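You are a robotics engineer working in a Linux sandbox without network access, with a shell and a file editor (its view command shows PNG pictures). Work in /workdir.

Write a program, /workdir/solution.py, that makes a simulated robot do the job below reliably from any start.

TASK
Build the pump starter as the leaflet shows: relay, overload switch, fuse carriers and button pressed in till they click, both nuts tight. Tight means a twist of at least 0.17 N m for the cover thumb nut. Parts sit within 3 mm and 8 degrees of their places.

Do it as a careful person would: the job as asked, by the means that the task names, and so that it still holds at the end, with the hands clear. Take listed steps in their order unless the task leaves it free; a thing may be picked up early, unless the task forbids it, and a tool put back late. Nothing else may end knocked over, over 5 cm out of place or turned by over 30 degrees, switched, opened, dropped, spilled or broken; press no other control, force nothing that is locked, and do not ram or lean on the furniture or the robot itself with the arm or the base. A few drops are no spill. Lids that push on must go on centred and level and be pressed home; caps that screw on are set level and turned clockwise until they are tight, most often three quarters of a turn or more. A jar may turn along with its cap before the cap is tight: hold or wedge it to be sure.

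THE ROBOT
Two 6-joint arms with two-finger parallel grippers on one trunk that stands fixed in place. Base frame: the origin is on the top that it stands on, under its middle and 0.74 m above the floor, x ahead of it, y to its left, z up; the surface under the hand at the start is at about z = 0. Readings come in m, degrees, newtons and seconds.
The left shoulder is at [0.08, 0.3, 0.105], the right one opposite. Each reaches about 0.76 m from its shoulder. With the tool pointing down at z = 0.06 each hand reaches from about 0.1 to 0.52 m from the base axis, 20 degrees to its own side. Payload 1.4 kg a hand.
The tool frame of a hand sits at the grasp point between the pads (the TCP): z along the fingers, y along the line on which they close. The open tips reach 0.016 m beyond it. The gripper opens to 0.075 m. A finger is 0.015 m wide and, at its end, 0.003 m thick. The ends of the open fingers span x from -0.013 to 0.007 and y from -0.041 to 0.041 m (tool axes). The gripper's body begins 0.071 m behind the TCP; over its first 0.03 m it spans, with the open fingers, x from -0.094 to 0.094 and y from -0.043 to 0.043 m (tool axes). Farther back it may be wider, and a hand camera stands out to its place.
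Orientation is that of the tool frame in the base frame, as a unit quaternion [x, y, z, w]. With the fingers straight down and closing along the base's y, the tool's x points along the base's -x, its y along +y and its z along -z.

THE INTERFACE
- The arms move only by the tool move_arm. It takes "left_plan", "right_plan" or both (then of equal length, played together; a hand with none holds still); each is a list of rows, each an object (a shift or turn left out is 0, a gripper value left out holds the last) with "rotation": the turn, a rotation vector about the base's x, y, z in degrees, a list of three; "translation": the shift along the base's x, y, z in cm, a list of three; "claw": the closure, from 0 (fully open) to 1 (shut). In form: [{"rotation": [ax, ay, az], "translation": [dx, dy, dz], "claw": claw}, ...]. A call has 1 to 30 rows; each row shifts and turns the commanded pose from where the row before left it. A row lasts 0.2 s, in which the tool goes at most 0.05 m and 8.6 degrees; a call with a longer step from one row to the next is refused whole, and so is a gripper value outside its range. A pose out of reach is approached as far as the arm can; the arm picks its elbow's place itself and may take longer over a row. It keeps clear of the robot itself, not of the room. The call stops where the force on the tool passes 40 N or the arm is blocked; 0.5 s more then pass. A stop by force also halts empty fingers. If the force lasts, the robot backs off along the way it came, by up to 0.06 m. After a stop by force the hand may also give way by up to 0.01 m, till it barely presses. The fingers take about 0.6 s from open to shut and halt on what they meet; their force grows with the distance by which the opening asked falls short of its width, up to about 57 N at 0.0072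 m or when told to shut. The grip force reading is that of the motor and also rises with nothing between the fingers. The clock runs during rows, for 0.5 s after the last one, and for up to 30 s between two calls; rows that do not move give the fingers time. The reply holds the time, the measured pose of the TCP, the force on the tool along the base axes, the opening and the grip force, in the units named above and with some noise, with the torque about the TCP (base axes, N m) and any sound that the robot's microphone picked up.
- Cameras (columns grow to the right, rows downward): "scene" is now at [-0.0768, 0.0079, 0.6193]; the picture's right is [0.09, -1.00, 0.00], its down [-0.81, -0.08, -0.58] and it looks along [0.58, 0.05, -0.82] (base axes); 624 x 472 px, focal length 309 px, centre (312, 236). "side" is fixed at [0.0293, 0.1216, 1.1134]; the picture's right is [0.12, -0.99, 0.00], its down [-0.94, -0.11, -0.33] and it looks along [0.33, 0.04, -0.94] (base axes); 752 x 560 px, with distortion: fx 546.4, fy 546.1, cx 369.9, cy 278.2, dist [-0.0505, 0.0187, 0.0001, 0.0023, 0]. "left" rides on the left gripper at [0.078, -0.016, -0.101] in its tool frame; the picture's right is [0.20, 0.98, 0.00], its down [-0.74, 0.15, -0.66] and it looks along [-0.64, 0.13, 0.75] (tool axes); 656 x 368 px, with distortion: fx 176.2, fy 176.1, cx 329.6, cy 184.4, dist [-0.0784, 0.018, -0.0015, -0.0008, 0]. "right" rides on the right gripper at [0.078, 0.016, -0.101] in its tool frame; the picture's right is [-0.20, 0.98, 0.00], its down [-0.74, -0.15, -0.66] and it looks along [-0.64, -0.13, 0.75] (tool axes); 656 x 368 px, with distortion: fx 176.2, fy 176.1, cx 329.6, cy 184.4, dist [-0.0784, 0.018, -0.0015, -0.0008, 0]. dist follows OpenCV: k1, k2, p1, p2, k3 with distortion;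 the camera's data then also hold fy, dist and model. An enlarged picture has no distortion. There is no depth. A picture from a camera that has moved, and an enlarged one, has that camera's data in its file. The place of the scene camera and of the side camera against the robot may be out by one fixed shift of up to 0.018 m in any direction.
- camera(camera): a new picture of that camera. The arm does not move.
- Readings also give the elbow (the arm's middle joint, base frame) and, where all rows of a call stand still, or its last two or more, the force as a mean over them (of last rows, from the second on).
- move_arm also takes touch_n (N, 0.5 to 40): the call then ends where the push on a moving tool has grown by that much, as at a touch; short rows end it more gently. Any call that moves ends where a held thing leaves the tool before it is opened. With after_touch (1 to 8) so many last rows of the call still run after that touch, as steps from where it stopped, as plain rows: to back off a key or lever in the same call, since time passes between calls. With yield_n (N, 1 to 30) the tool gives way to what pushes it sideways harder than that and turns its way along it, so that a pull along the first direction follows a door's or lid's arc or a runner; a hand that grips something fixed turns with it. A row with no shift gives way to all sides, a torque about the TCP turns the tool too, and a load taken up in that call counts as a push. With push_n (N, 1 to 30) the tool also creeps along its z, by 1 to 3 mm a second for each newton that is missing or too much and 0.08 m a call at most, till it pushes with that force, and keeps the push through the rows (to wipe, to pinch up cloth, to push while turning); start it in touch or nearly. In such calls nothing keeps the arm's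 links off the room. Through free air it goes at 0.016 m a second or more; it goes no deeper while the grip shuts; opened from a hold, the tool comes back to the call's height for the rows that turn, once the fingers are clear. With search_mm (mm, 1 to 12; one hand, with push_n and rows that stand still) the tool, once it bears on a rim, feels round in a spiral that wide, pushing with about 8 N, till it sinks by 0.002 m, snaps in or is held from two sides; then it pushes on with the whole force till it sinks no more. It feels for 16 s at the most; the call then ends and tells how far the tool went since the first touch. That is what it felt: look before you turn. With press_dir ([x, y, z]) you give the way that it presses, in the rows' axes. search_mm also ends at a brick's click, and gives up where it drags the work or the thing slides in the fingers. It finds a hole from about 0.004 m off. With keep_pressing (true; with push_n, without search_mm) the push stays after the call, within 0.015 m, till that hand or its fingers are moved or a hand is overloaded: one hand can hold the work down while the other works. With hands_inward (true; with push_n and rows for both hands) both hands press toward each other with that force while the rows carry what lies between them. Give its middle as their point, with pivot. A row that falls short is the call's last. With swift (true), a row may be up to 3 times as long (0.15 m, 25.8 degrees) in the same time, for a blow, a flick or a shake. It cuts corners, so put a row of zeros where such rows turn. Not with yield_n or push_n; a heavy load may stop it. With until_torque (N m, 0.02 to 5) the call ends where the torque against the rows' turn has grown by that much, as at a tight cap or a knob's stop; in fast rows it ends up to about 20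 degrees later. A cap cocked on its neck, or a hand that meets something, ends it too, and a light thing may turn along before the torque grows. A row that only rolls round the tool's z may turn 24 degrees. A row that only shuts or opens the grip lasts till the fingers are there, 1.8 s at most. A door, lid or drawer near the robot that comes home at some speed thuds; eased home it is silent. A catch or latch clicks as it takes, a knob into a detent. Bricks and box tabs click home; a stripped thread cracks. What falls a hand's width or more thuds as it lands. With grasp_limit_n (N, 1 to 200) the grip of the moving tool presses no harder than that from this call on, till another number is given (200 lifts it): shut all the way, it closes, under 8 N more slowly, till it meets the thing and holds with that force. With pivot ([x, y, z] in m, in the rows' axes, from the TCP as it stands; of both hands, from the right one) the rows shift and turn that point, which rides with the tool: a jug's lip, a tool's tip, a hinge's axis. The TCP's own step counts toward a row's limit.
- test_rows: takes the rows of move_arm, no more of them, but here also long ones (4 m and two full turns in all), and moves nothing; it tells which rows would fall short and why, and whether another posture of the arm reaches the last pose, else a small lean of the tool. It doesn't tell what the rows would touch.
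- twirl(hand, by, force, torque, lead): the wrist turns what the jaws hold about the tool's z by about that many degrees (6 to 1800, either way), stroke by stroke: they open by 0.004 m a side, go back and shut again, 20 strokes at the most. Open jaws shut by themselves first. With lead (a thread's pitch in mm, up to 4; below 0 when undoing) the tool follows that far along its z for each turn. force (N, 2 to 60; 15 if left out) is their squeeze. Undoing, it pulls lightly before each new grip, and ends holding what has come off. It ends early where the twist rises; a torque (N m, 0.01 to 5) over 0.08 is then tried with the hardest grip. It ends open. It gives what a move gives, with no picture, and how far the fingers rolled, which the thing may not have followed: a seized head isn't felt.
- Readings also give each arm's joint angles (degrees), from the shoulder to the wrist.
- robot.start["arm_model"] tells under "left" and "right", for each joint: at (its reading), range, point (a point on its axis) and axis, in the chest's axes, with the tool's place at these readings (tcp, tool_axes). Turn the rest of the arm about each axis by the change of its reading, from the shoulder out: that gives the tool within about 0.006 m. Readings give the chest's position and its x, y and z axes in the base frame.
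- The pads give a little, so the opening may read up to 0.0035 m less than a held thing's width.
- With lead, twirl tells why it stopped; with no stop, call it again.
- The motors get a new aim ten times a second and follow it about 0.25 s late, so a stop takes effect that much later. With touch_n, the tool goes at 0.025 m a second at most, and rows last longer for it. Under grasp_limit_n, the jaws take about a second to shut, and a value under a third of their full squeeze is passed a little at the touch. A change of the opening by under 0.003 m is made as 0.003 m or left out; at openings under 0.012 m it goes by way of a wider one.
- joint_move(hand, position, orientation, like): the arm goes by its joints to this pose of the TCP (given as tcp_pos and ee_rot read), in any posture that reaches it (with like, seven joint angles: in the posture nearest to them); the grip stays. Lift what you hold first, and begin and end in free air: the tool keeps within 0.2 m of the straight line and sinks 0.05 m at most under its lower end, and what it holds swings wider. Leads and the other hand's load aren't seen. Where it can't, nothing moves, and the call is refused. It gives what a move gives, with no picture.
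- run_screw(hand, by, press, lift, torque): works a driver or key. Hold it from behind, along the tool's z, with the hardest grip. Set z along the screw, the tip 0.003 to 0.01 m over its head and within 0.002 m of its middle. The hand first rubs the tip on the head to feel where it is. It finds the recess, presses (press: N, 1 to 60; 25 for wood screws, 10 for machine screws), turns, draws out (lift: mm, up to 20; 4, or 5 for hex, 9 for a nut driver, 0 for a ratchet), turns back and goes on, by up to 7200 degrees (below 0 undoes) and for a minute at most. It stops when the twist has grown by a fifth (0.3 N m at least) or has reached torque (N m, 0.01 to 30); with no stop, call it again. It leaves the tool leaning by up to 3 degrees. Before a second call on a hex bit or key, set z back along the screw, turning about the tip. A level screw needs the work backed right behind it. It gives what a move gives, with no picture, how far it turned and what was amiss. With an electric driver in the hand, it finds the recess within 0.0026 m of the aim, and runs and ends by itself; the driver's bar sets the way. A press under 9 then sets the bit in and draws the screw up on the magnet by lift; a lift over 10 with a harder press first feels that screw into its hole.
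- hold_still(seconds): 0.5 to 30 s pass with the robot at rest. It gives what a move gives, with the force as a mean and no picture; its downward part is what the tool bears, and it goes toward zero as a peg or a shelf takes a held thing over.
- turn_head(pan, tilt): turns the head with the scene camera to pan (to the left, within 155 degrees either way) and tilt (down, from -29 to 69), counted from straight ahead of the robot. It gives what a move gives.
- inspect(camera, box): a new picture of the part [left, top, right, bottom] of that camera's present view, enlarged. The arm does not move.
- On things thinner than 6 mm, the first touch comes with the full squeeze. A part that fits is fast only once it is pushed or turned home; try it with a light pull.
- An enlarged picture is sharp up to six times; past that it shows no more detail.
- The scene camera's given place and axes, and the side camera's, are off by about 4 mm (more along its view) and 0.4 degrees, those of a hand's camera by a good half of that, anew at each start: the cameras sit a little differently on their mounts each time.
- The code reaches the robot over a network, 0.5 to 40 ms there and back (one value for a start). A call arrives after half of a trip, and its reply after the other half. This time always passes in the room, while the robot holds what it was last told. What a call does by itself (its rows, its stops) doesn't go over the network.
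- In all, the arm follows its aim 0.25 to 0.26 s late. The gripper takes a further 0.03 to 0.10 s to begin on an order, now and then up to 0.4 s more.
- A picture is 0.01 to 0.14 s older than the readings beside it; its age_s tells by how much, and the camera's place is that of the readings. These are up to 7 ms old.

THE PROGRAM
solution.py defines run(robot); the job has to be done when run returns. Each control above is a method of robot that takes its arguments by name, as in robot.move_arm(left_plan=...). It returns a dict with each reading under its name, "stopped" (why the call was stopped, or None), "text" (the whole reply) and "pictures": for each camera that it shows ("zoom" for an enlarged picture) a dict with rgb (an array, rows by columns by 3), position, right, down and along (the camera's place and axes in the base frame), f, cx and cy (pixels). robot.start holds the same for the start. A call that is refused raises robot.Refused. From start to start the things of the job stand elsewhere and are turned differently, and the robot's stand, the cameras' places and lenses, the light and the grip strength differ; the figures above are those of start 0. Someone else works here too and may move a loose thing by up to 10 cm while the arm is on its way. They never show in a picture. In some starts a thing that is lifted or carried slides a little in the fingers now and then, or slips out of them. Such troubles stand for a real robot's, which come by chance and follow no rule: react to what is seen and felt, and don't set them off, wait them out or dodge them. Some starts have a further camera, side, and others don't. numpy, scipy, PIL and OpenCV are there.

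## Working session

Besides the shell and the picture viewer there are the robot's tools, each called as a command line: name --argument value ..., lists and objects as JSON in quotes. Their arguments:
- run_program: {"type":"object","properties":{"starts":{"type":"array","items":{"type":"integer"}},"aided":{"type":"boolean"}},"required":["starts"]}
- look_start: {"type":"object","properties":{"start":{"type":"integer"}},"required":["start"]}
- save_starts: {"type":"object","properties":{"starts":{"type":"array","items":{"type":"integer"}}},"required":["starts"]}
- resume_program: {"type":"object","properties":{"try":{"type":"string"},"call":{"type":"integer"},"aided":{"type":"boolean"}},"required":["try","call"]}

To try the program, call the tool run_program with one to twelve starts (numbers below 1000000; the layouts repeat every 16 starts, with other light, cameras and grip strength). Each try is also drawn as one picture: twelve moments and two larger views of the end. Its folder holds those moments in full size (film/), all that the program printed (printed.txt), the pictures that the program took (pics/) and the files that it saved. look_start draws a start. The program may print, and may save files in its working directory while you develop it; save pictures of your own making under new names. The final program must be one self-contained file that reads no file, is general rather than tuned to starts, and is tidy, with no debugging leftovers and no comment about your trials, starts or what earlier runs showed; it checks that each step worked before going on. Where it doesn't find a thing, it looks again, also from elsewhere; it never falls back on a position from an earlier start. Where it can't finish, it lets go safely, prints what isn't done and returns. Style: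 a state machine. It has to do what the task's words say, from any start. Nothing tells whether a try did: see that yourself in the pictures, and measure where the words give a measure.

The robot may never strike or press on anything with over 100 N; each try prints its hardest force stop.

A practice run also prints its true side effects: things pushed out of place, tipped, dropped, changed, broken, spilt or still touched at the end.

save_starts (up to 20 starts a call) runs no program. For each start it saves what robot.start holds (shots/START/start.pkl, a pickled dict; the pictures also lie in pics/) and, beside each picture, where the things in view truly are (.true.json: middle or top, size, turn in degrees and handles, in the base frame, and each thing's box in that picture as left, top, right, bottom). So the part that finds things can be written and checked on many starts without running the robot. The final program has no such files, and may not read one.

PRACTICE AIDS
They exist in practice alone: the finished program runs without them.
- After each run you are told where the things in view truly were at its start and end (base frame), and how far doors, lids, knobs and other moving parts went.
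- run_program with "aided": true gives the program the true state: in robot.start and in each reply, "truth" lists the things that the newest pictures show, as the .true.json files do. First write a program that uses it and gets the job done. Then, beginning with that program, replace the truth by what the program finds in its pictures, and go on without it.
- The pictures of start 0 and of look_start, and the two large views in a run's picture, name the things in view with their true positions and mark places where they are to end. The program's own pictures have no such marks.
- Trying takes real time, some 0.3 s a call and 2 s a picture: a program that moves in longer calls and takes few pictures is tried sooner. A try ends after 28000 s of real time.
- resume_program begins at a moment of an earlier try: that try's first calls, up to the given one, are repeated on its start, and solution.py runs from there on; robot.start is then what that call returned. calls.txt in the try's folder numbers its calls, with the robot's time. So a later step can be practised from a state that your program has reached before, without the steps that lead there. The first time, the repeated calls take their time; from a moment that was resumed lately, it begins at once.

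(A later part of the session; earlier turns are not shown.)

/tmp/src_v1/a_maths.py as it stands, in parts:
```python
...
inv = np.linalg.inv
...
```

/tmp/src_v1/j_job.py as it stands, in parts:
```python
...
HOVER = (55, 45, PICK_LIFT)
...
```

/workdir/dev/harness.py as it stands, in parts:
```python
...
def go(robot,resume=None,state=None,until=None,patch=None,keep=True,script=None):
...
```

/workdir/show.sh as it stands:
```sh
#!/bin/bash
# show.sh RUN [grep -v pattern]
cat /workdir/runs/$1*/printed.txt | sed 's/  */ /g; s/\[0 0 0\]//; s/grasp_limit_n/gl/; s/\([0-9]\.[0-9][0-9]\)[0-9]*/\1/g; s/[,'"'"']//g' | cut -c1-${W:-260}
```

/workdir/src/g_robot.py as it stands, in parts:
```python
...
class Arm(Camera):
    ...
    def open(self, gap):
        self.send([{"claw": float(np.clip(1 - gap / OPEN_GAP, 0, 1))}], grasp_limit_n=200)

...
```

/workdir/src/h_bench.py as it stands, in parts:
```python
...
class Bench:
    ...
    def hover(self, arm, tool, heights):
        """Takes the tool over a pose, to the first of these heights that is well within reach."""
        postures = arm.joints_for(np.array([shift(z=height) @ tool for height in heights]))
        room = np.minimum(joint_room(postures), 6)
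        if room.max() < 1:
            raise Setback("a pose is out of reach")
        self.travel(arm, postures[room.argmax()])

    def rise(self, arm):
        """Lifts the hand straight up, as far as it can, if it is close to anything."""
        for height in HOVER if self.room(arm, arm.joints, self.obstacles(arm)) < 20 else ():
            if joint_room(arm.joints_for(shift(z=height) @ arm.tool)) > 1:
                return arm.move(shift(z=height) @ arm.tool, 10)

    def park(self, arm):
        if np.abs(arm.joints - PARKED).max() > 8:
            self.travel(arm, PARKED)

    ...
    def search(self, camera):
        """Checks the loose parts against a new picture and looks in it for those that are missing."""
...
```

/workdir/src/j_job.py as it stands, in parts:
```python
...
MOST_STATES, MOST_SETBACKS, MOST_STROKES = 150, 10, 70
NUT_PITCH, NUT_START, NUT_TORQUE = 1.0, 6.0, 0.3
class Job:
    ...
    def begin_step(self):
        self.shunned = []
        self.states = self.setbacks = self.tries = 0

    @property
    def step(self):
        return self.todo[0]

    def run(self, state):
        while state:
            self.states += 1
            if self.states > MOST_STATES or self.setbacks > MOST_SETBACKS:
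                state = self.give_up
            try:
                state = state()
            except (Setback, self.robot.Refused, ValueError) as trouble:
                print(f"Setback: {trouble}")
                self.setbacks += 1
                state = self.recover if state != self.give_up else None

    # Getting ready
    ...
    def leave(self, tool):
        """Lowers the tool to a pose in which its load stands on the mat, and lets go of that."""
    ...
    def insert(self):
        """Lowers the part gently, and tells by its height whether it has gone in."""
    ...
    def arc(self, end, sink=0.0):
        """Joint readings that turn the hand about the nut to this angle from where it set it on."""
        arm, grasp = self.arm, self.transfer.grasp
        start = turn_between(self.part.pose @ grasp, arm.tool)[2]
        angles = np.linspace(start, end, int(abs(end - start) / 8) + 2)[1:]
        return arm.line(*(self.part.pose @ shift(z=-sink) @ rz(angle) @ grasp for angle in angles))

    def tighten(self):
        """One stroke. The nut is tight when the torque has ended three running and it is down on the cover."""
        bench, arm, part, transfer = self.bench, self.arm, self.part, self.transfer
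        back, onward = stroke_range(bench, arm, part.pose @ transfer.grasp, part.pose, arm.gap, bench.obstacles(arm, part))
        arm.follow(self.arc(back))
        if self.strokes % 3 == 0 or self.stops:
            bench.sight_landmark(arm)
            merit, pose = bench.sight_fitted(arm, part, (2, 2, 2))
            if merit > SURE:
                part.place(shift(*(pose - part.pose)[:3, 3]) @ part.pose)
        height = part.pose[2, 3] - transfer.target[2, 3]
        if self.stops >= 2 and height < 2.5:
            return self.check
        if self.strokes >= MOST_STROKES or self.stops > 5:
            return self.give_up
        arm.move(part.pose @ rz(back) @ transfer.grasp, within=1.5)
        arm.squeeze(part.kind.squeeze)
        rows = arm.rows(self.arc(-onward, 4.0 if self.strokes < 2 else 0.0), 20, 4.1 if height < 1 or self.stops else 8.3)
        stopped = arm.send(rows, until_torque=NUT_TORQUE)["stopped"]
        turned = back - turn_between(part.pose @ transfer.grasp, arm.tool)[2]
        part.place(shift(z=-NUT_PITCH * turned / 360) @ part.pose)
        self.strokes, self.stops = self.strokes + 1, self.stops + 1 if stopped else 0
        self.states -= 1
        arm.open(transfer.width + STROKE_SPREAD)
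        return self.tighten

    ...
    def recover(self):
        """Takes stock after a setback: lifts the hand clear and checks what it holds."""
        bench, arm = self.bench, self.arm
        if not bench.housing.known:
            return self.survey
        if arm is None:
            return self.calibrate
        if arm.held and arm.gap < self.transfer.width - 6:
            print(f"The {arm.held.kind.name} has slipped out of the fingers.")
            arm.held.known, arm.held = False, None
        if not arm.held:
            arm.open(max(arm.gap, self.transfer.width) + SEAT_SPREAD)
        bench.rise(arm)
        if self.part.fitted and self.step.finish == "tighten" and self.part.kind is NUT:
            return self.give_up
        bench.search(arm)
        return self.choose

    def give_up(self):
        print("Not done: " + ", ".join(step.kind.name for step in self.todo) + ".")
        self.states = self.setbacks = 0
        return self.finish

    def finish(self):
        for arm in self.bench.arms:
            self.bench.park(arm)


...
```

```bash
cd /workdir; cat src/f_search.py
```

```text
# --------------------------------------------------------------------------------------------
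# Finding things in a picture
# --------------------------------------------------------------------------------------------

COLOUR_ANGLES = np.radians([245, 84, 62, 28])


def mat_tone(view):
    """The tone of the mat, which fills much of a whole picture."""
    tones = view.tones[::4, ::4].reshape(-1, 3)
    green = tones[(tones[:, 1] < -0.13) & (np.abs(tones[:, 2]) < 0.12)]
    return np.median(green, 0) if len(green) > 200 else tone(MAT)


def hues(tones, mat):
    """Which of the hues each tone is nearest to."""
    table = np.vstack([mat[1:], mat[1:] + (-0.1, 0.07), mat[1:] * 0.15,
                       0.42 * np.c_[np.cos(COLOUR_ANGLES), np.sin(COLOUR_ANGLES)]])
    colour = tones[..., 1:] * 0.5 / np.maximum(norm(tones[..., 1:], axis=-1, keepdims=True), 0.5)
    found = (colour @ table.T - (table ** 2).sum(1) / 2).argmax(-1)
    return np.where((found == MAT_HUE) & (tones[..., 0] < mat[0] - 0.6), NO_HUE, found)


def pixel_grid(low, high, step):
    u, v = np.meshgrid(*(np.arange(a, b, step, dtype=np.float32) for a, b in zip(low, high)))
    return np.stack([u, v], -1)


def hue_picture(view, scene):
    """The hue of each pixel; -1 where a known thing is in the way."""
    found = hues(view.tones, view.mat)
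    grid = pixel_grid((0, 0), view.size, 2)
    hidden = np.isfinite(view.render(grid.reshape(-1, 2), scene)[0]).reshape(grid.shape[:2])
    hidden = cv2.resize(cv2.dilate(hidden.astype(np.uint8), np.ones((2, 2))), None, fx=2, fy=2)
    found[hidden[:view.size[1], :view.size[0]] > 0] = -1
    return found


def from_above(view, image, height, outside):
    """A picture's values on a level grid over the bench, and the grid's points."""
    flat = pixel_grid((-60, -840), (780, 840), 3)
    points = np.dstack([flat, np.full(flat.shape[:2], height)])
    pixels = view.project(points)
    values = cv2.remap(image.astype(np.float32), *np.float32(pixels).transpose(2, 0, 1), cv2.INTER_NEAREST)
    return np.where(view.shows(pixels, 1) & (view.depth(points) > 30), values, outside), points


def spots(view, hue_of, kind, most=5):
    """Places with a patch of the kind's hue and size, the likeliest first."""
    height, size = kind.patch
    like = hue_of == kind.hue
    if kind.hue == NO_HUE:
        like &= (view.tones[..., 0] > view.mat[0] + 0.1) == (kind is CAPACITOR)
    like, points = from_above(view, like, height, 0.0)
    score = cv2.GaussianBlur(like, (0, 0), size / 5) - cv2.GaussianBlur(like, (0, 0), size / 1.7)
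    width = 2 * int(size / 3) + 1
    peaks = (score == cv2.dilate(score, np.ones((width, width)))) & (score > 0.1)
    return points[peaks][np.argsort(-score[peaks])][:most]


def agreement(view, kind, pose, others):
    """The share of a thing's picture that has the right hue; not a number if it is hidden."""
    outline = view.project(apply(pose, kind.body.points))
    low, high = np.maximum(outline.min(0), 0), np.minimum(outline.max(0), view.size)
    pixels = pixel_grid(low, high, max(1.0, (high - low).max() / 50)).reshape(-1, 2)
    if not len(pixels) or view.depth(pose[:3, 3]) < 30:
        return np.nan
    depth, colour = view.render(pixels, [(kind.body, pose)])
    own = (depth < view.render(pixels, others)[0]) & np.isfinite(colour[:, 0])
    if own.sum() < max(40, 0.2 * np.isfinite(depth).sum()):
        return np.nan
    return np.mean(hues(view.sample(pixels[own][None])[0], view.mat) == hues(tone(colour[own]), tone(MAT)))


def mark_evidence(view, kind, pose, others):
    """From -1 to 1, how surely the label or knob is at the top of this pose and not at its foot."""
    evidence = 0.0
    for sign, end in ((1, pose), (-1, pose @ rx(180))):
        sight = view.pose[:3, 3] - apply(end, Z * kind.half[2])
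        facing = 0.7 if kind is OVERLOAD else sight @ end[:3, 2] / norm(sight)
        breadth = facing * view.focal[0] / norm(sight)
        edges = Edges(view, kind.mark, end, others) if facing > 0.24 and breadth > 0.6 else ()
        if len(edges) > 5:
            matched = assign(*edges.candidates(3), np.zeros(len(edges)), 1.0)[1].mean()
            evidence += sign * np.clip((matched - 0.45) / 0.25, -1, 1) * min(1, len(edges) / 25, breadth / 1.2)
    return np.clip(evidence, -1, 1)


def oriented(part, view, pose, others):
    """The pose, turned end for end if what has been seen of the part's label or knob says so."""
    if part.kind.marked:
        belief = part.belief + mark_evidence(view, part.kind, pose, others)
        part.belief = min(abs(belief), 1.4)
        return pose @ rx(180) if belief < 0 else pose
    return pose


def on_mat(pose, doubt=8.0):
    """The freedoms of a thing that lies on the mat."""
    return freedoms(shift(*pose[:3, 3]), (doubt, doubt, 0.7), (0, 0, doubt))


def judge(view, kind, found, others):
    """One number for how good a fit is; above 0.6 or so it is the thing."""
    return found.score * min(1.0, np.nan_to_num(agreement(view, kind, found.pose, others)) + 0.25)


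def settled(kind, pose):
    """The pose in which a thing rests on the mat on the side that is lowest in this pose."""
    axis = np.abs(pose[2, :3]).argmax()
    up = pose[:3, axis] * np.sign(pose[2, axis])
    if kind.round and axis < 2:
        up = Z - pose[:3, 2] * pose[2, 2]
    return shift(z=kind.half[axis] - pose[2, 3]) @ aligned(pose, up, Z)


def squared(kind, grip):
    """The pose in the tool's frame that a thing takes when the pads close on it."""
    if kind.round or kind is COVER:
        grip = aligned(grip, grip[:3, 2], grip[:3, 2] * (1, 0, 1))
        return shift(y=-apply(grip, Z * kind.handle[1])[1]) @ grip
    axis = np.abs(grip[1, :3]).argmax()
    return shift(y=-grip[1, 3]) @ aligned(grip, grip[:3, axis], Y * np.sign(grip[1, axis]))


def refit(view, part, pose, twists, others, reach=4.0):
    """The merit and pose of a part that is within reach of a pose."""
    kind, scale = part.kind, view.focal[0] / view.depth(pose[:3, 3])
    found = fit([view], kind.outline, pose, twists, others, [int(scale * size) + 3 for size in (reach, reach / 3, 0)])
    if kind.marked and judge(view, kind, found, others) > 0.45:
        pose = oriented(part, view, found.pose, others)
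        if pose is not found.pose:
            found = fit([view], kind.outline, pose, twists, others, (4, 3))
    return judge(view, kind, found, others), found.pose


def recognise(view, kind, spot, others, rests):
    """The best way for a thing of this kind to lie near the spot: merit and pose."""
    scale = view.focal[0] / view.depth(spot)
    reach, guesses = int(scale * (10 + kind.radius / 5)), []
    for rest in rests:
        upright = abs(rest[2, 2]) > 0.9
        count = 1 if kind.round and upright else 36 if kind is HOUSING or not upright else 18
        for yaw in 10 * np.arange(count):
            pose = shift(*spot[:2]) @ rz(yaw) @ rest
            pixels, score = slide(view, kind.body, pose, reach, others)
            pose[:3, 3] = view.on_level([view.project(pose[:3, 3]) + pixels], pose[2, 3])[0]
            guesses.append((score, pose))
    best = 0.0, None
    for _, pose in sorted(guesses, key=lambda guess: -guess[0])[:5]:
        found = fit([view], kind.body, pose, on_mat(pose), others, (int(3 + scale * kind.radius / 9), 5, 3))
        for option in [found] + ([fit([view], kind.body, found.pose @ rx(180), on_mat(pose), others, (4, 3))]
                                 if kind.marked else []):
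            merit = judge(view, kind, option, others)
            if merit > best[0] and abs(option.pose[2, 2] - pose[2, 2]) < 0.5:
                best = merit, option.pose
    return best


def find_leaflet(view, hue_of, housing):
    """The leaflet's pose, from where its lower part stands out against the mat."""
    across = np.linspace(-195, 195, 9)
    paper = [(x, rise * 0.58, rise) for x in across for rise in (15, 60)]
    round_it = [(x, -15, 0) for x in across] + [(x, y, y * 1.7) for x in (-228, 228) for y in (3, 10, 20)]
    signs = np.r_[np.full(len(paper), -1), np.ones(len(round_it))]
    on_the_mat = np.where(hue_of < 0, 0, np.where(hue_of == MAT_HUE, 1, -1))
    places = np.insert(pixel_grid((-400, 60), (400, 500), 10).reshape(-1, 2), 2, 0, 1)
    best = 0.0, None
    for yaw in range(-45, 46, 3):
        pixels = view.project(apply(housing, places[:, None] + apply(rz(yaw), paper + round_it)))
        scores = (view.sample(pixels, on_the_mat.astype(np.float32)) * view.shows(pixels) * signs).mean(1)
        if scores.max() > best[0]:
            best = scores.max(), housing @ shift(*places[scores.argmax()]) @ rz(yaw)
    return best
```

```bash
cd /workdir; python - <<'E'
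import re
p='src/j_job.py'; s=open(p).read()
s=s.replace('''            if self.states > MOST_STATES or self.setbacks > MOST_SETBACKS:
                state = self.give_up
''','''            if self.todo and (self.states > MOST_STATES or self.setbacks > MOST_SETBACKS):
                state = self.give_up
''')
s=s.replace('''                state = self.recover if state != self.give_up else None
''','''                state = self.recover if self.todo else self.finish if self.setbacks < 3 else None
''')
s=s.replace('''        if self.part.fitted and self.step.finish == "tighten" and self.part.kind is NUT:
            return self.give_up
        bench.search(arm)
''','''        if self.strokes is not None:
            return self.tighten
        bench.search(arm)
''')
s=s.replace('''        self.shunned = []
        self.states = self.setbacks = self.tries = 0
''','''        self.shunned, self.strokes = [], None
        self.states = self.setbacks = self.tries = 0
''')
s=s.replace('''        if not arm.held:
            arm.open(max(arm.gap, self.transfer.width) + SEAT_SPREAD)
        bench.rise(arm)
        if self.strokes is not None:
            return self.tighten
''','''        if not arm.held:
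            arm.open(max(arm.gap, self.transfer.width + SEAT_SPREAD))
        if self.strokes is not None:
            return self.tighten
        bench.rise(arm)
''')
s=s.replace('''        print("Not done: " + ", ".join(step.kind.name for step in self.todo) + ".")
        self.states = self.setbacks = 0
        return self.finish

    def finish(self):
        for arm in self.bench.arms:
            self.bench.park(arm)
''','''        """Says what is left undone, and puts a held part back where it was taken up."""
        print("Not done: " + ", ".join(step.kind.name for step in self.todo) + ".")
        arm, self.todo, self.setbacks = self.arm, [], 0
        if arm and arm.held:
            self.bench.rise(arm)
            tool = self.part.pose @ inv(arm.grip)
            self.bench.hover(arm, tool, HOVER)
            self.leave(tool)
        return self.finish

    def finish(self):
        for arm in self.bench.arms:
            self.bench.rise(arm)
            self.bench.park(arm)
''')
s=s.replace('''"""One stroke. The nut is tight when the torque has ended three running and it is down on the cover."""''','''"""One stroke. The nut is tight when the torque has ended two running and it is down on the cover."""''')
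s=s.replace('''self.arc(-onward, 4.0 if self.strokes < 2 else 0.0)''','''self.arc(-onward, 4.0 if self.strokes < 2 or height > NUT_START - 0.5 else 0.0)''')
open(p,'w').write(s)
E
head -20 src/a_maths.py
cat > build.sh <<'E'
#!/bin/bash
cd /workdir; python - <<'P'
import glob
open('solution.py','w').write('\n\n\n'.join(open(f).read().strip('\n') for f in sorted(glob.glob('src/*.py')))+'\n')
P
python -m py_compile solution.py && wc -l solution.py
E
chmod +x build.sh
cat > dev.sh <<'E'
#!/bin/bash
# dev.sh 'args of go' : writes the dev stub
cat > /workdir/solution.py <<P
import sys; sys.path.insert(0,'/workdir/dev')
from harness import *
$2
def run(robot): go(robot${1:+,$1})
P
E
chmod +x dev.sh; cat solution.py | head -12; ./dev.sh ""; cat solution.py
```

```text
"""Assembles the pump starter of the leaflet with two arms and their cameras.

Lengths are in millimetres and angles in degrees; a pose is a 4 x 4 matrix. Every thing is known
by a model made of convex solids, whose edges are fitted to the pictures. The arms' readings are
corrected by what the hand cameras see, and each part is measured in the fingers before it is set
in. The class Job at the end is the state machine that goes through the leaflet.
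"""
import functools
import itertools

import cv2
import numpy as np
from scipy.optimize import least_squares
from scipy.sparse.csgraph import dijkstra
from scipy.spatial import ConvexHull, cKDTree
from scipy.spatial.transform import Rotation

# --------------------------------------------------------------------------------------------
# Poses
# --------------------------------------------------------------------------------------------
import sys; sys.path.insert(0,'/workdir/dev')
from harness import *
def script(job,spy):
    b,arm=job.bench,job.arm; T=job.transfer.target; H=b.housing.pose
    def rel(): return six(inv(T)@arm.tool@arm.grip)
    def to(x,y,z,stride=20,n=1,tol=0.5):
        goal=T@shift(x,y,z)@inv(arm.grip)
        for k in range(n):
            arm.move(blend(arm.tool,goal,0.85 if n>1 else 1),stride)
            r=rel()
            if abs(r[0]-x)<tol and abs(r[1]-y)<tol and abs(r[2]-z)<1.2: break
    print('grip',six(arm.grip),'T',six(inv(H)@T))
import sys; sys.path.insert(0,'/workdir/dev')
from harness import *

def run(robot): go(robot)
```

```bash
cd /workdir; df -h . /tmp | cat; du -sh runs; free -m
```

```text
Filesystem      Size  Used Avail Use% Mounted on
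/dev/vda        252G  3.5G   78G   5% /
/dev/vda        252G  3.5G   78G   5% /
1.8G	runs
               total        used        free      shared  buff/cache   available
Mem:            3984         326        3498          13         383        3658
Swap:              0           0           0
```

run_program --starts '[0,2,5]'

```text
start 0: the program ran to its end; ended at 658 s after 477 calls; force stops 0; side effects: none; picture: runs/030_start0/film.png
truly, at the start (base frame, m): run capacitor middle [0.505, 0.277, 0.031], turned 12.0 degrees; terminal block middle [0.397, 0.207, 0.011], turned 154.0 degrees; cable grommet middle [0.504, 0.134, 0.011], turned -146.0 degrees; cable grommet middle [0.459, 0.109, 0.011], turned 121.0 degrees; starter cover middle [0.24, -0.116, 0.032], turned -131.0 degrees; start relay middle [0.385, 0.335, 0.011], turned 153.0 degrees; overload switch middle [0.341, 0.422, 0.009], turned -15.0 degrees; fuse carrier middle [0.473, 0.224, 0.007], turned -145.0 degrees; fuse carrier middle [0.286, 0.261, 0.007], turned 115.0 degrees; cover thumb nut middle [0.394, 0.038, 0.009], turned -100.0 degrees; cover thumb nut middle [0.367, -0.025, 0.009], turned 103.0 degrees; stop button middle [0.194, 0.087, 0.008], turned 29.0 degrees; leaflet middle [0.522, -0.148, 0.133], turned -133.0 degrees
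truly, at the end (base frame, m): run capacitor middle [0.505, 0.277, 0.031], turned 12.0 degrees; terminal block middle [0.335, 0.119, 0.023], turned 45.0 degrees; cable grommet middle [0.504, 0.134, 0.011], turned -146.0 degrees; cable grommet middle [0.459, 0.109, 0.011], turned 121.0 degrees; starter cover middle [0.24, -0.116, 0.032], turned -131.0 degrees; start relay middle [0.276, 0.357, 0.019], turned -120.0 degrees; overload switch middle [0.341, 0.422, 0.009], turned -15.0 degrees; fuse carrier middle [0.473, 0.224, 0.007], turned -145.0 degrees; fuse carrier middle [0.286, 0.261, 0.007], turned 115.0 degrees; cover thumb nut middle [0.394, 0.038, 0.009], turned -100.0 degrees; cover thumb nut middle [0.367, -0.025, 0.009], turned 103.0 degrees; stop button middle [0.194, 0.087, 0.008], turned 29.0 degrees

start 2: the program ran to its end; ended at 1562 s after 805 calls; force stops 0; side effects: none; picture: runs/030_start2/film.png
truly, at the start (base frame, m): run capacitor middle [0.386, 0.21, 0.031], turned -80.0 degrees; terminal block middle [0.204, -0.083, 0.011], turned -15.0 degrees; cable grommet middle [0.441, 0.077, 0.011], turned 28.0 degrees; cable grommet middle [0.208, 0.054, 0.011], turned 175.0 degrees; starter cover middle [0.455, -0.355, 0.032], turned -84.0 degrees; start relay middle [0.487, -0.184, 0.011], turned -109.0 degrees; overload switch middle [0.378, 0.059, 0.009], turned 50.0 degrees; fuse carrier middle [0.463, -0.078, 0.007], turned -75.0 degrees; fuse carrier middle [0.519, 0.011, 0.007], turned 109.0 degrees; cover thumb nut middle [0.237, -0.132, 0.009], turned -154.0 degrees; cover thumb nut middle [0.289, -0.392, 0.009], turned 151.0 degrees; stop button middle [0.217, -0.316, 0.008], turned -73.0 degrees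; leaflet middle [0.686, -0.077, 0.133], turned -91.0 degrees
truly, at the end (base frame, m): run capacitor middle [0.395, -0.066, 0.043], turned -139.0 degrees; terminal block middle [0.353, -0.079, 0.023], turned -90.0 degrees; cable grommet middle [0.318, -0.096, 0.028], turned -90.0 degrees; cable grommet middle [0.318, -0.062, 0.028], turned -90.0 degrees; starter cover middle [0.37, -0.111, 0.072], turned -89.0 degrees; start relay middle [0.396, -0.112, 0.031], turned -90.0 degrees; overload switch middle [0.397, -0.154, 0.032], turned 90.0 degrees; fuse carrier middle [0.347, -0.158, 0.027], turned 90.0 degrees; fuse carrier middle [0.347, -0.128, 0.027], turned 90.0 degrees; cover thumb nut middle [0.37, -0.043, 0.088], turned 147.0 degrees; cover thumb nut middle [0.37, -0.177, 0.088], turned 159.0 degrees; stop button middle [0.37, -0.111, 0.104], turned -89.0 degrees

start 5: the program ran to its end; ended at 576 s after 376 calls; force stops 0; side effects: none; picture: runs/030_start5/film.png
truly, at the start (base frame, m): run capacitor middle [0.488, 0.137, 0.031], turned 42.0 degrees; terminal block middle [0.3, 0.438, 0.011], turned -84.0 degrees; cable grommet middle [0.405, 0.332, 0.011], turned -147.0 degrees; cable grommet middle [0.235, 0.113, 0.011], turned 37.0 degrees; starter cover middle [0.501, -0.118, 0.032], turned -154.0 degrees; start relay middle [0.215, 0.365, 0.011], turned 95.0 degrees; overload switch middle [0.155, 0.186, 0.009], turned 169.0 degrees; fuse carrier middle [0.281, 0.301, 0.007], turned -109.0 degrees; fuse carrier middle [0.349, 0.561, 0.007], turned -111.0 degrees; cover thumb nut middle [0.23, -0.098, 0.009], turned -145.0 degrees; cover thumb nut middle [0.41, 0.073, 0.009], turned -161.0 degrees;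 stop button middle [0.241, 0.226, 0.008], turned -94.0 degrees; leaflet middle [0.681, 0.213, 0.133], turned -91.0 degrees
truly, at the end (base frame, m): run capacitor middle [0.488, 0.137, 0.031], turned 42.0 degrees; terminal block middle [0.353, 0.221, 0.023], turned 90.0 degrees; cable grommet middle [0.405, 0.332, 0.011], turned -147.0 degrees; cable grommet middle [0.235, 0.113, 0.011], turned 37.0 degrees; starter cover middle [0.501, -0.118, 0.032], turned -154.0 degrees; start relay middle [0.396, 0.188, 0.031], turned 90.0 degrees; overload switch middle [0.397, 0.146, 0.032], turned -90.0 degrees; fuse carrier middle [0.283, 0.303, 0.007], turned -110.0 degrees; fuse carrier middle [0.347, 0.172, 0.027], turned 90.0 degrees; cover thumb nut middle [0.23, -0.098, 0.009], turned -145.0 degrees; cover thumb nut middle [0.41, 0.073, 0.009], turned -161.0 degrees; stop button middle [0.241, 0.226, 0.008], turned -94.0 degrees
```

```bash
cd /workdir; for s in 0 5 2; do echo == $s; grep -v '^ ' runs/030_start$s/printed.txt | grep -E 'Setback|Not done|in place|END|slipped|put back|again|Error' | cut -c1-150 | uniq -c; done
```

```text
== 0
      1 The terminal block is in place.
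      3 Setback: the relay doesn't go into its seat
      1 Not done: relay, overload switch, fuse carrier, fuse carrier, capacitor, grommet, grommet, cover, thumb nut, thumb nut, button.
      1 END 1337s calls 477
== 5
      1 The terminal block is in place.
      1 The relay is in place.
      1 The overload switch is in place.
      1 The fuse carrier is in place.
      1 The fuse carrier can't be made out in the fingers, and is put back.
     11 Setback: something is where the left arm is to go
      1 Not done: fuse carrier, capacitor, grommet, grommet, cover, thumb nut, thumb nut, button.
      1 END 1217s calls 376
== 2
      1 The terminal block is in place.
      1 The relay is in place.
      1 The overload switch is in place.
      2 The fuse carrier is in place.
      1 The capacitor is in place.
      2 The grommet is in place.
      1 The cover is in place.
      2 The thumb nut is in place.
      1 The button is in place.
      1 END 2452s calls 805
```

```bash
cd /workdir; W=190 ./show.sh 030_start0 | awk '/terminal block is in place/{f=1} f' | head -120
```

```text
The terminal block is in place.
[91] 376s CHOOSE relay 
[91] 380s APPROACH relay left cost 31 final False tilt 90
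 #92 l n1  [0.41] {gl: 200} -> t183 [344.1 126.5 61.6] F [-1.78 0.58 -2.18] T [-0.03 -0.05 0.01] g44.0/0 
 #93 l n19 [ 41.1 209.8 11.8] -> t188 [385.5 334.8 77.5] F [-2.1 -0.5 0.1] T [-0.05 -0.01 0.01] g44.0/0 
 fit 0095_4_relay 0.92 [-2.2 -0.37 -0.89 -0.48 0.08 0.24] 
 fit 0095_5_overl 0.95 [-0.01 -1.74 2.12 -0.24 0. -0. ] 
[95] 397s GRIP relay 
 #96 l n2 [ -2. 1.3 -30.9] -> t190 [385.2 336.6 48. ] F [5.4 1.3 2.8] T [0.01 0.09 -0.07] g44.0/0 
 #97 l n4 [ -1.8 1. -25.5] -> t191 [382.8 338.4 22.1] F [4.7 -0.1 0.6] T [0.05 0.07 0.03] g44.0/0 
 #98 l n1  [1.0] {gl: 45.0} -> t192 [382.7 338.3 21.6] F [-2.18 -0.67 0.6] T [0.01 -0.04 0.02] g27.3/40 
 #99 l n4 [ 0.7 -0.5 35.2] -> t194 [382.1 337.7 51.3] F [-1.9 -0.6 -2.4] T [0.01 -0.07 -0.04] g27.3/41 
 fit 0100_6_relay 0.89 [-0.28 -0.03 0.91 -0.04 -0.04 -0.17] 
[100] 407s CHOOSE relay 
[100] 410s SET_DOWN relay left cost 32 final False tilt 90
 #101 l n17 [-105. 10.2 19.3] -> t201 [280.1 349. 74.3] F [1.8 0.8 -0.7] T [-0.01 -0.02 0.01] g27.3/41 
 fit 0103_7_relay 0.93 [-0.01 -0.15 -0.01 0.23 0.42 -0.16] 
 #104 l n6 [ -1.5 -0.5 -54.6] -> t202 [276.9 348.5 20.6] F [3.6 1.7 1.1] T [0.03 0.07 -0.05] g27.3/41 
 #105 l n5  {push_n: 2} -> t204 [276.9 349.1 18.8] F [1.44 0.29 3.5] T [0.13 0.06 0.0] g27.3/41 
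 #106 l n1  [0.42] {gl: 200} -> t205 [277.4 348.7 17.6] F [0.12 0.12 1.59] T [-0.02 0.05 0.0] g43.2/0 
 #107 l n4 [ 0.6 0.4 34.7] -> t206 [276.2 347.8 48.1] F [-1.1 0.1 -2.1] T [0.02 -0.08 0.01] g43.2/0 
 fit 0108_8_relay 0.92 [-1.78 -0.48 -0.66 -0.32 0.01 0.06] 
 fit 0108_9_overl 0.92 [-0.48 1.79 -1.41 0.07 -0. 0. ] 
[108] 446s CHOOSE relay 
[108] 449s APPROACH relay left cost 21 final False tilt 53
 #109 l n1  [0.41] {gl: 200} -> t210 [276.4 347.9 48.1] F [0.3 0.25 -1.03] T [0.02 0.01 0.01] g43.2/0 
 #110 l n7 [ 0.9 8.8 28.1] -> t212 [277.8 356.8 77.3] F [1.1 -0.8 0.4] T [0.03 0.06 0.04] g43.2/0 
 fit 0112_0_relay 0.94 [-3.38 -0.35 -0.01 -0.28 0.04 0.16] 
 fit 0112_1_overl 0.94 [-0.04 -0.39 0.74 -0.31 0. -0. ] 
[112] 462s GRIP relay 
 #113 l n2 [ -2.3 0.5 -29.5] -> t214 [275.7 357.5 50.5] F [0.6 0.0 0.7] T [0.03 0.09 0.03] g43.2/0 
 #114 l n4 [ 1.6 -2.4 -25.3] -> t215 [277.3 357. 24.3] F [0.9 -0.5 3.3] T [-0.11 0.1 0.09] g43.2/0 
 #115 l n1  [1.0] {gl: 45.0} -> t216 [277.8 355.9 24.6] F [0.13 0.83 1.3] T [0.04 0.03 -0.1] g27.0/45 
 #116 l n4 [ 0.5 1.6 34.2] -> t217 [277.2 356.1 55.3] F [-0.9 -0.8 -2.1] T [0.0 -0.04 0.02] g27.0/45 
 fit 0117_2_relay 0.94 [ 0.08 0.05 0.78 0.15 -0.83 0.65] 
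[117] 472s CHOOSE relay 
[117] 476s SET_DOWN relay left cost 17 final False tilt 52
 #118 l n17 [-2.7 -5.4 23.4] -> t225 [275. 350.1 80.4] F [3.5 1.8 -0.5] T [-0.07 -0.03 -0.13] g27.0/45 
 fit 0120_3_relay 0.89 [ 0.58 0.06 -0.19 0.06 0.94 0.4 ] 
 #121 l n6 [ -0.4 0.5 -51.3] -> t227 [273.8 350.7 29.4] F [1.4 -0.8 0.5] T [-0.04 0.06 -0.02] g27.0/45 
 #122 l n5  {push_n: 2} -> t228 [274.5 350.7 27.7] F [-0.6 -0.58 3.96] T [-0.07 0.1 0.0] g27.0/45 
 #123 l n1  [0.42] {gl: 200} -> t229 [274.2 351.8 27.7] F [-0.13 -1.09 1.29] T [0.04 0.09 0.03] g43.2/0 
 #124 l n4 [ 0.9 -0.3 34.4] -> t231 [273.8 351.9 57.6] F [-0.6 -0.1 -1.2] T [-0.04 -0.04 0.02] g43.2/0 
 fit 0125_4_relay 0.90 [-2.41 -0.37 0.72 0.58 0.07 -0.02] 
 fit 0125_5_overl 0.92 [-0.23 -0.01 0.98 0.6 0. 0. ] 
[125] 511s CHOOSE relay 
[125] 511s APPROACH relay left cost 9 final True tilt 12
 #126 l n1  [0.49] {gl: 200} -> t232 [274.4 351.6 58.3] F [-1.54 0.44 -1.87] T [0.0 -0.01 0.05] g38.1/0 
 #127 l n17 [ 0.9 6.4 31.2] -> t236 [275. 357.9 89.9] F [-1.4 -1.0 -0.5] T [0.05 -0.02 0.04] g38.1/0 
 fit 0129_6_relay 0.86 [-0.37 0.95 1.23 0.13 -0.34 0.27] 
 fit 0129_7_overl 0.92 [-0.28 -0.3 -0.86 -0.4 0. -0. ] 
[129] 522s GRIP relay 
 #130 l n2 [ -0.3 -1.8 -29.6] -> t238 [276.7 356.5 62.6] F [1.2 -1.2 2.4] T [0.04 0.08 -0.01] g38.1/0 
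 #131 l n4 [ -1.5 0.8 -25.2] -> t239 [273.7 357. 37.3] F [1.2 -0.9 1.7] T [0.02 0.06 0.04] g38.1/0 
 #132 l n1  [1.0] {gl: 45.0} -> t240 [273.4 357. 35.6] F [-0.88 -0.36 0.18] T [-0.01 -0.03 0.06] g21.3/40 
 #133 l n4 [ 0.6 -0.2 34.8] -> t241 [273.8 356.5 68.1] F [-4.0 -1.6 -2.7] T [0.01 -0.08 0.05] g21.3/40 
 fit 0134_8_relay 0.83 [ 0. -0.51 0.19 0.03 -0.09 0.29] 
[134] 531s CHOOSE relay 
[134] 531s PRESENT relay left cost 8 final True tilt 12
 #135 l n17 [ 69.1 -282.2 38.6] -> t246 [343.4 74.1 109.7] F [0.4 -0.4 1.1] T [0.06 -0.01 -0.01] g21.3/40 
 fit 0136_9_hous 0.75 [-0.87 -0.3 0.17 0.08 -0.02 0.18] 1913
 fit 0137_0_relay 0.86 [ 0. 0.04 0.05 -0.08 -0.13 0.23] 
 #138 l n2 [ 0.4 2.2 -27.2] -> t247 [344.5 75.9 83.6] F [3.4 -3.0 4.1] T [0.09 0.06 -0.03] g21.3/40 
 #139 l n4 [ -2.1 -1.5 -21.6] -> t249 [342.5 75.6 62.3] F [0.2 -0.1 1.1] T [0.07 0.05 0.07] g21.3/40 
[139] 548s AIM relay [-0.39 0.63 14.66 0.05 0.09 0.07]
 fit 0140_1_hous 0.75 [ 1.64 0.09 0.1 -0.14 0.11 -0.06] 1816
 fit 0141_2_relay 0.84 [-0.06 0.11 0.05 0.03 -0.01 0.12] 
[141] 553s INSERT relay 
 #142 l n2 [ 0.1 -1.5 -1.8] -> t250 [341.7 74.8 58.7] F [-0.5 1.7 -0.6] T [-0.01 0.03 0.02] g21.3/40 
 #143 l n2 [ 0.7 -0.8 2.7] -> t251 [343.4 74.3 59.7] F [7.1 -6.6 1.4] T [0.07 0.04 0.06] g21.3/40 
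 #144 l n2 [-1.7 0.2 -0.2] -> t252 [341.3 73.5 59.7] F [-0.5 0.3 -0.2] T [0.01 -0.03 0.03] g21.3/41 
 #145 l n3 [2.6 2. 0.1] -> t253 [343.2 75.5 59.8] F [6.7 -5.4 1.4] T [0.05 0.11 -0.02] g21.3/40 
 #146 l n11 [ -2.2 -2.3 -11.9] -> t256 [342.7 74.3 55.8] F [1.1 -1.0 3.5] T [0.1 0.05 -0.02] g21.3/40 
 #147 l n7 [-0.3 -0.4 -8.1] -> t258 [341.7 73.9 53.8] F [3.4 -0.7 9.6] T [-0.01 0.06 -0.1] g21.3/40 
[147] 570s RETRY relay [-0.46 -0.01 6.14 -0.82 -0.07 -0.28]
 #148 l n6 [ 0. -0.1 23.8] -> t260 [342.6 74.7 62.4] F [-4.4 3.2 -3.4] T [-0.03 -0.07 0.05] g21.3/40 
[148] 573s AIM relay [-0.08 -0.02 14.4 -0.27 0.01 -0.21]
 fit 0149_3_hous 0.75 [-0.75 0.12 0.12 0.05 -0.03 -0.17] 1789
 fit 0150_4_relay 0.81 [-0.04 0.07 0.02 0.06 -0.06 0.03] 
[150] 577s INSERT relay 
 #151 l n4 [ 1.2 0.9 -4.9] -> t262 [342.7 73.2 62.1] F [-5.0 5.6 -1.8] T [0.04 0.1 -0.03] g21.3/40 
 #152 l n3 [ 0.7 3. -2.5] -> t263 [342.8 76. 58. ] F [-2.7 2.2 -1.1] T [-0.05 0.0 -0.03] g21.3/40 
 #153 l n3 [-0.7 -2.4 3.2] -> t264 [342.6 74.4 60.7] F [2.1 -1.0 -0.2] T [0.01 0.06 -0.03] g21.3/40 
 #154 l n11 [ 0.8 1.4 -12.2] -> t266 [343.1 74.7 56. ] F [3.7 -3.9 5.3] T [-0.01 0.03 0.01] g21.3/40 
 #155 l n7 [-0.3 -0.3 -8. ] -> t268 [343.1 74.7 53.8] F [3.3 -3.0 8.0] T [0.0 0.04 0.0] g21.3/41 
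[155] 591s RETRY relay [-0.02 -0.27 5.98 -0.21 -0.03 0.01]
 #156 l n6 [ 0.8 0.1 24.1] -> t270 [343.4 75. 61.1] F [-1.2 -0.9 -1.8] T [-0.03 -0.07 0.02] g21.3/40 
[156] 594s AIM relay [ 0.04 -0.04 12.82 0.27 0.04 0.04]
 fit 0157_5_hous 0.73 [-0.23 -0.39 0.17 -0.11 0.01 0.31] 1795
 fit 0158_6_relay 0.84 [-0.11 0.11 0.06 0.02 0.17 0.13] 
[158] 597s INSERT relay 
 #159 l n4 [-0.1 -3.7 -2.8] -> t272 [344.2 73.1 62.2] F [-5.3 4.8 -2.2] T [-0.01 -0.04 -0.03] g21.3/40 
 #160 l n4 [-0.3 3.2 -3.3] -> t273 [344. 74.2 58.6] F [-1.3 1.7 -1.0] T [0.02 -0.03 -0.02] g21.3/40 
 #161 l n8 [-0.1 -0.1 -8.6] -> t276 [343. 74.3 56.1] F [-2.2 2.2 2.6] T [-0.09 -0.03 0.03] g21.3/40 
 #162 l n7 [ 0.1 0.2 -8. ] -> t278 [343. 74.3 55.1] F [1.0 -0.1 7.1] T [-0.06 0.01 0.02] g21.3/40 
[162] 606s RETRY relay [-0.37 -0.69 7.08 -0.07 0.05 0.01]
 #163 l n6 [-0.3 0.4 24. ] -> t279 [341.9 75.7 61.4] F [-0.3 0.2 -1.9] T [-0.02 -0.02 0.05] g21.3/40 
[163] 608s AIM relay [-0.52 1.15 13.24 0.2 0.07 0.04]
 fit 0164_7_hous 0.75 [ 0.17 0.23 -0.17 0.04 0.02 -0.12] 1779
 fit 0165_8_relay 0.84 [-0.1 0.15 0.09 0.07 0.1 0.13] 
[165] 611s INSERT relay 
 #166 l n13 [ -1.4 -0.4 -14.4] -> t283 [342.5 74.2 56.2] F [0.1 -0.6 2.8] T [-0.01 0.05 0.0] g21.3/40 
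[166] 615s RETRY relay [-0.36 -0.21 8.35 -0.27 0.04 -0.01]
 #167 l n4 [ 1. -1.9 15.9] -> t284 [342.7 73.7 64.7] F [-1.0 0.8 -0.8] T [-0.04 -0.03 -0.05] g21.3/40 
[167] 618s AIM relay [-0.62 -0.61 16.43 -0.03 0.04 -0.05]
 fit 0168_9_hous 0.74 [ 0.15 -0.21 -0.15 -0.01 0.05 0.03] 1785
 fit 0169_0_relay 0.82 [ 0.03 0.02 -0.02 0.09 -0.22 0.26] 
[169] 621s INSERT relay 
 #170 l n6 [ 1.9 3.7 -6.9] -> t286 [344.6 75.3 62.6] F [0.3 -0.1 1.1] T [-0.02 0.08 -0.02] g21.3/40 
 #171 l n2 [-0.3 1. -2.3] -> t287 [344.4 76.1 60.8] F [-1.8 0.2 0.3] T [-0.01 0.03 0.04] g21.3/41 
 #172 l n10 [ -0.7 -0. -11.4] -> t290 [343.6 75.6 55.5] F [1.8 -3.8 3.2] T [0.02 0.0 0.05] g21.3/40 
 #173 l n7 [-0.7 -0.8 -8.1] -> t292 [343.2 75.1 53.2] F [3.3 -3.3 9.4] T [0.0 0.12 -0.06] g21.3/40 
[173] 633s RETRY relay [ 0.54 -0.37 5.49 -0.39 0.07 -0.13]
 #174 l n6 [-0.9 -1.9 23.9] -> t294 [342.3 75.7 59.8] F [-6.8 4.2 -3.2] T [-0.03 0.08 0.04] g21.3/40 
[174] 636s AIM relay [ 0.3 0.8 12.08 -0.04 0.11 -0.14]
 fit 0175_1_hous 0.75 [-0.58 0.1 0.09 0.02 0.02 -0.05] 1754
 fit 0176_2_relay 0.83 [-0.16 0.18 0.12 0.04 0.3 0.12] 
[176] 640s INSERT relay 
 #177 l n2 [ 0.1 -1.3 -1.4] -> t295 [341.7 74.2 61.1] F [-0.8 2.4 -0.9] T [-0.06 -0.02 -0.05] g21.3/40 
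 #178 l n11 [ 0.9 1.2 -12.7] -> t298 [343.2 74.9 56.1] F [-0.9 -0.3 3.1] T [0.03 -0.06 0.03] g21.3/40 
```

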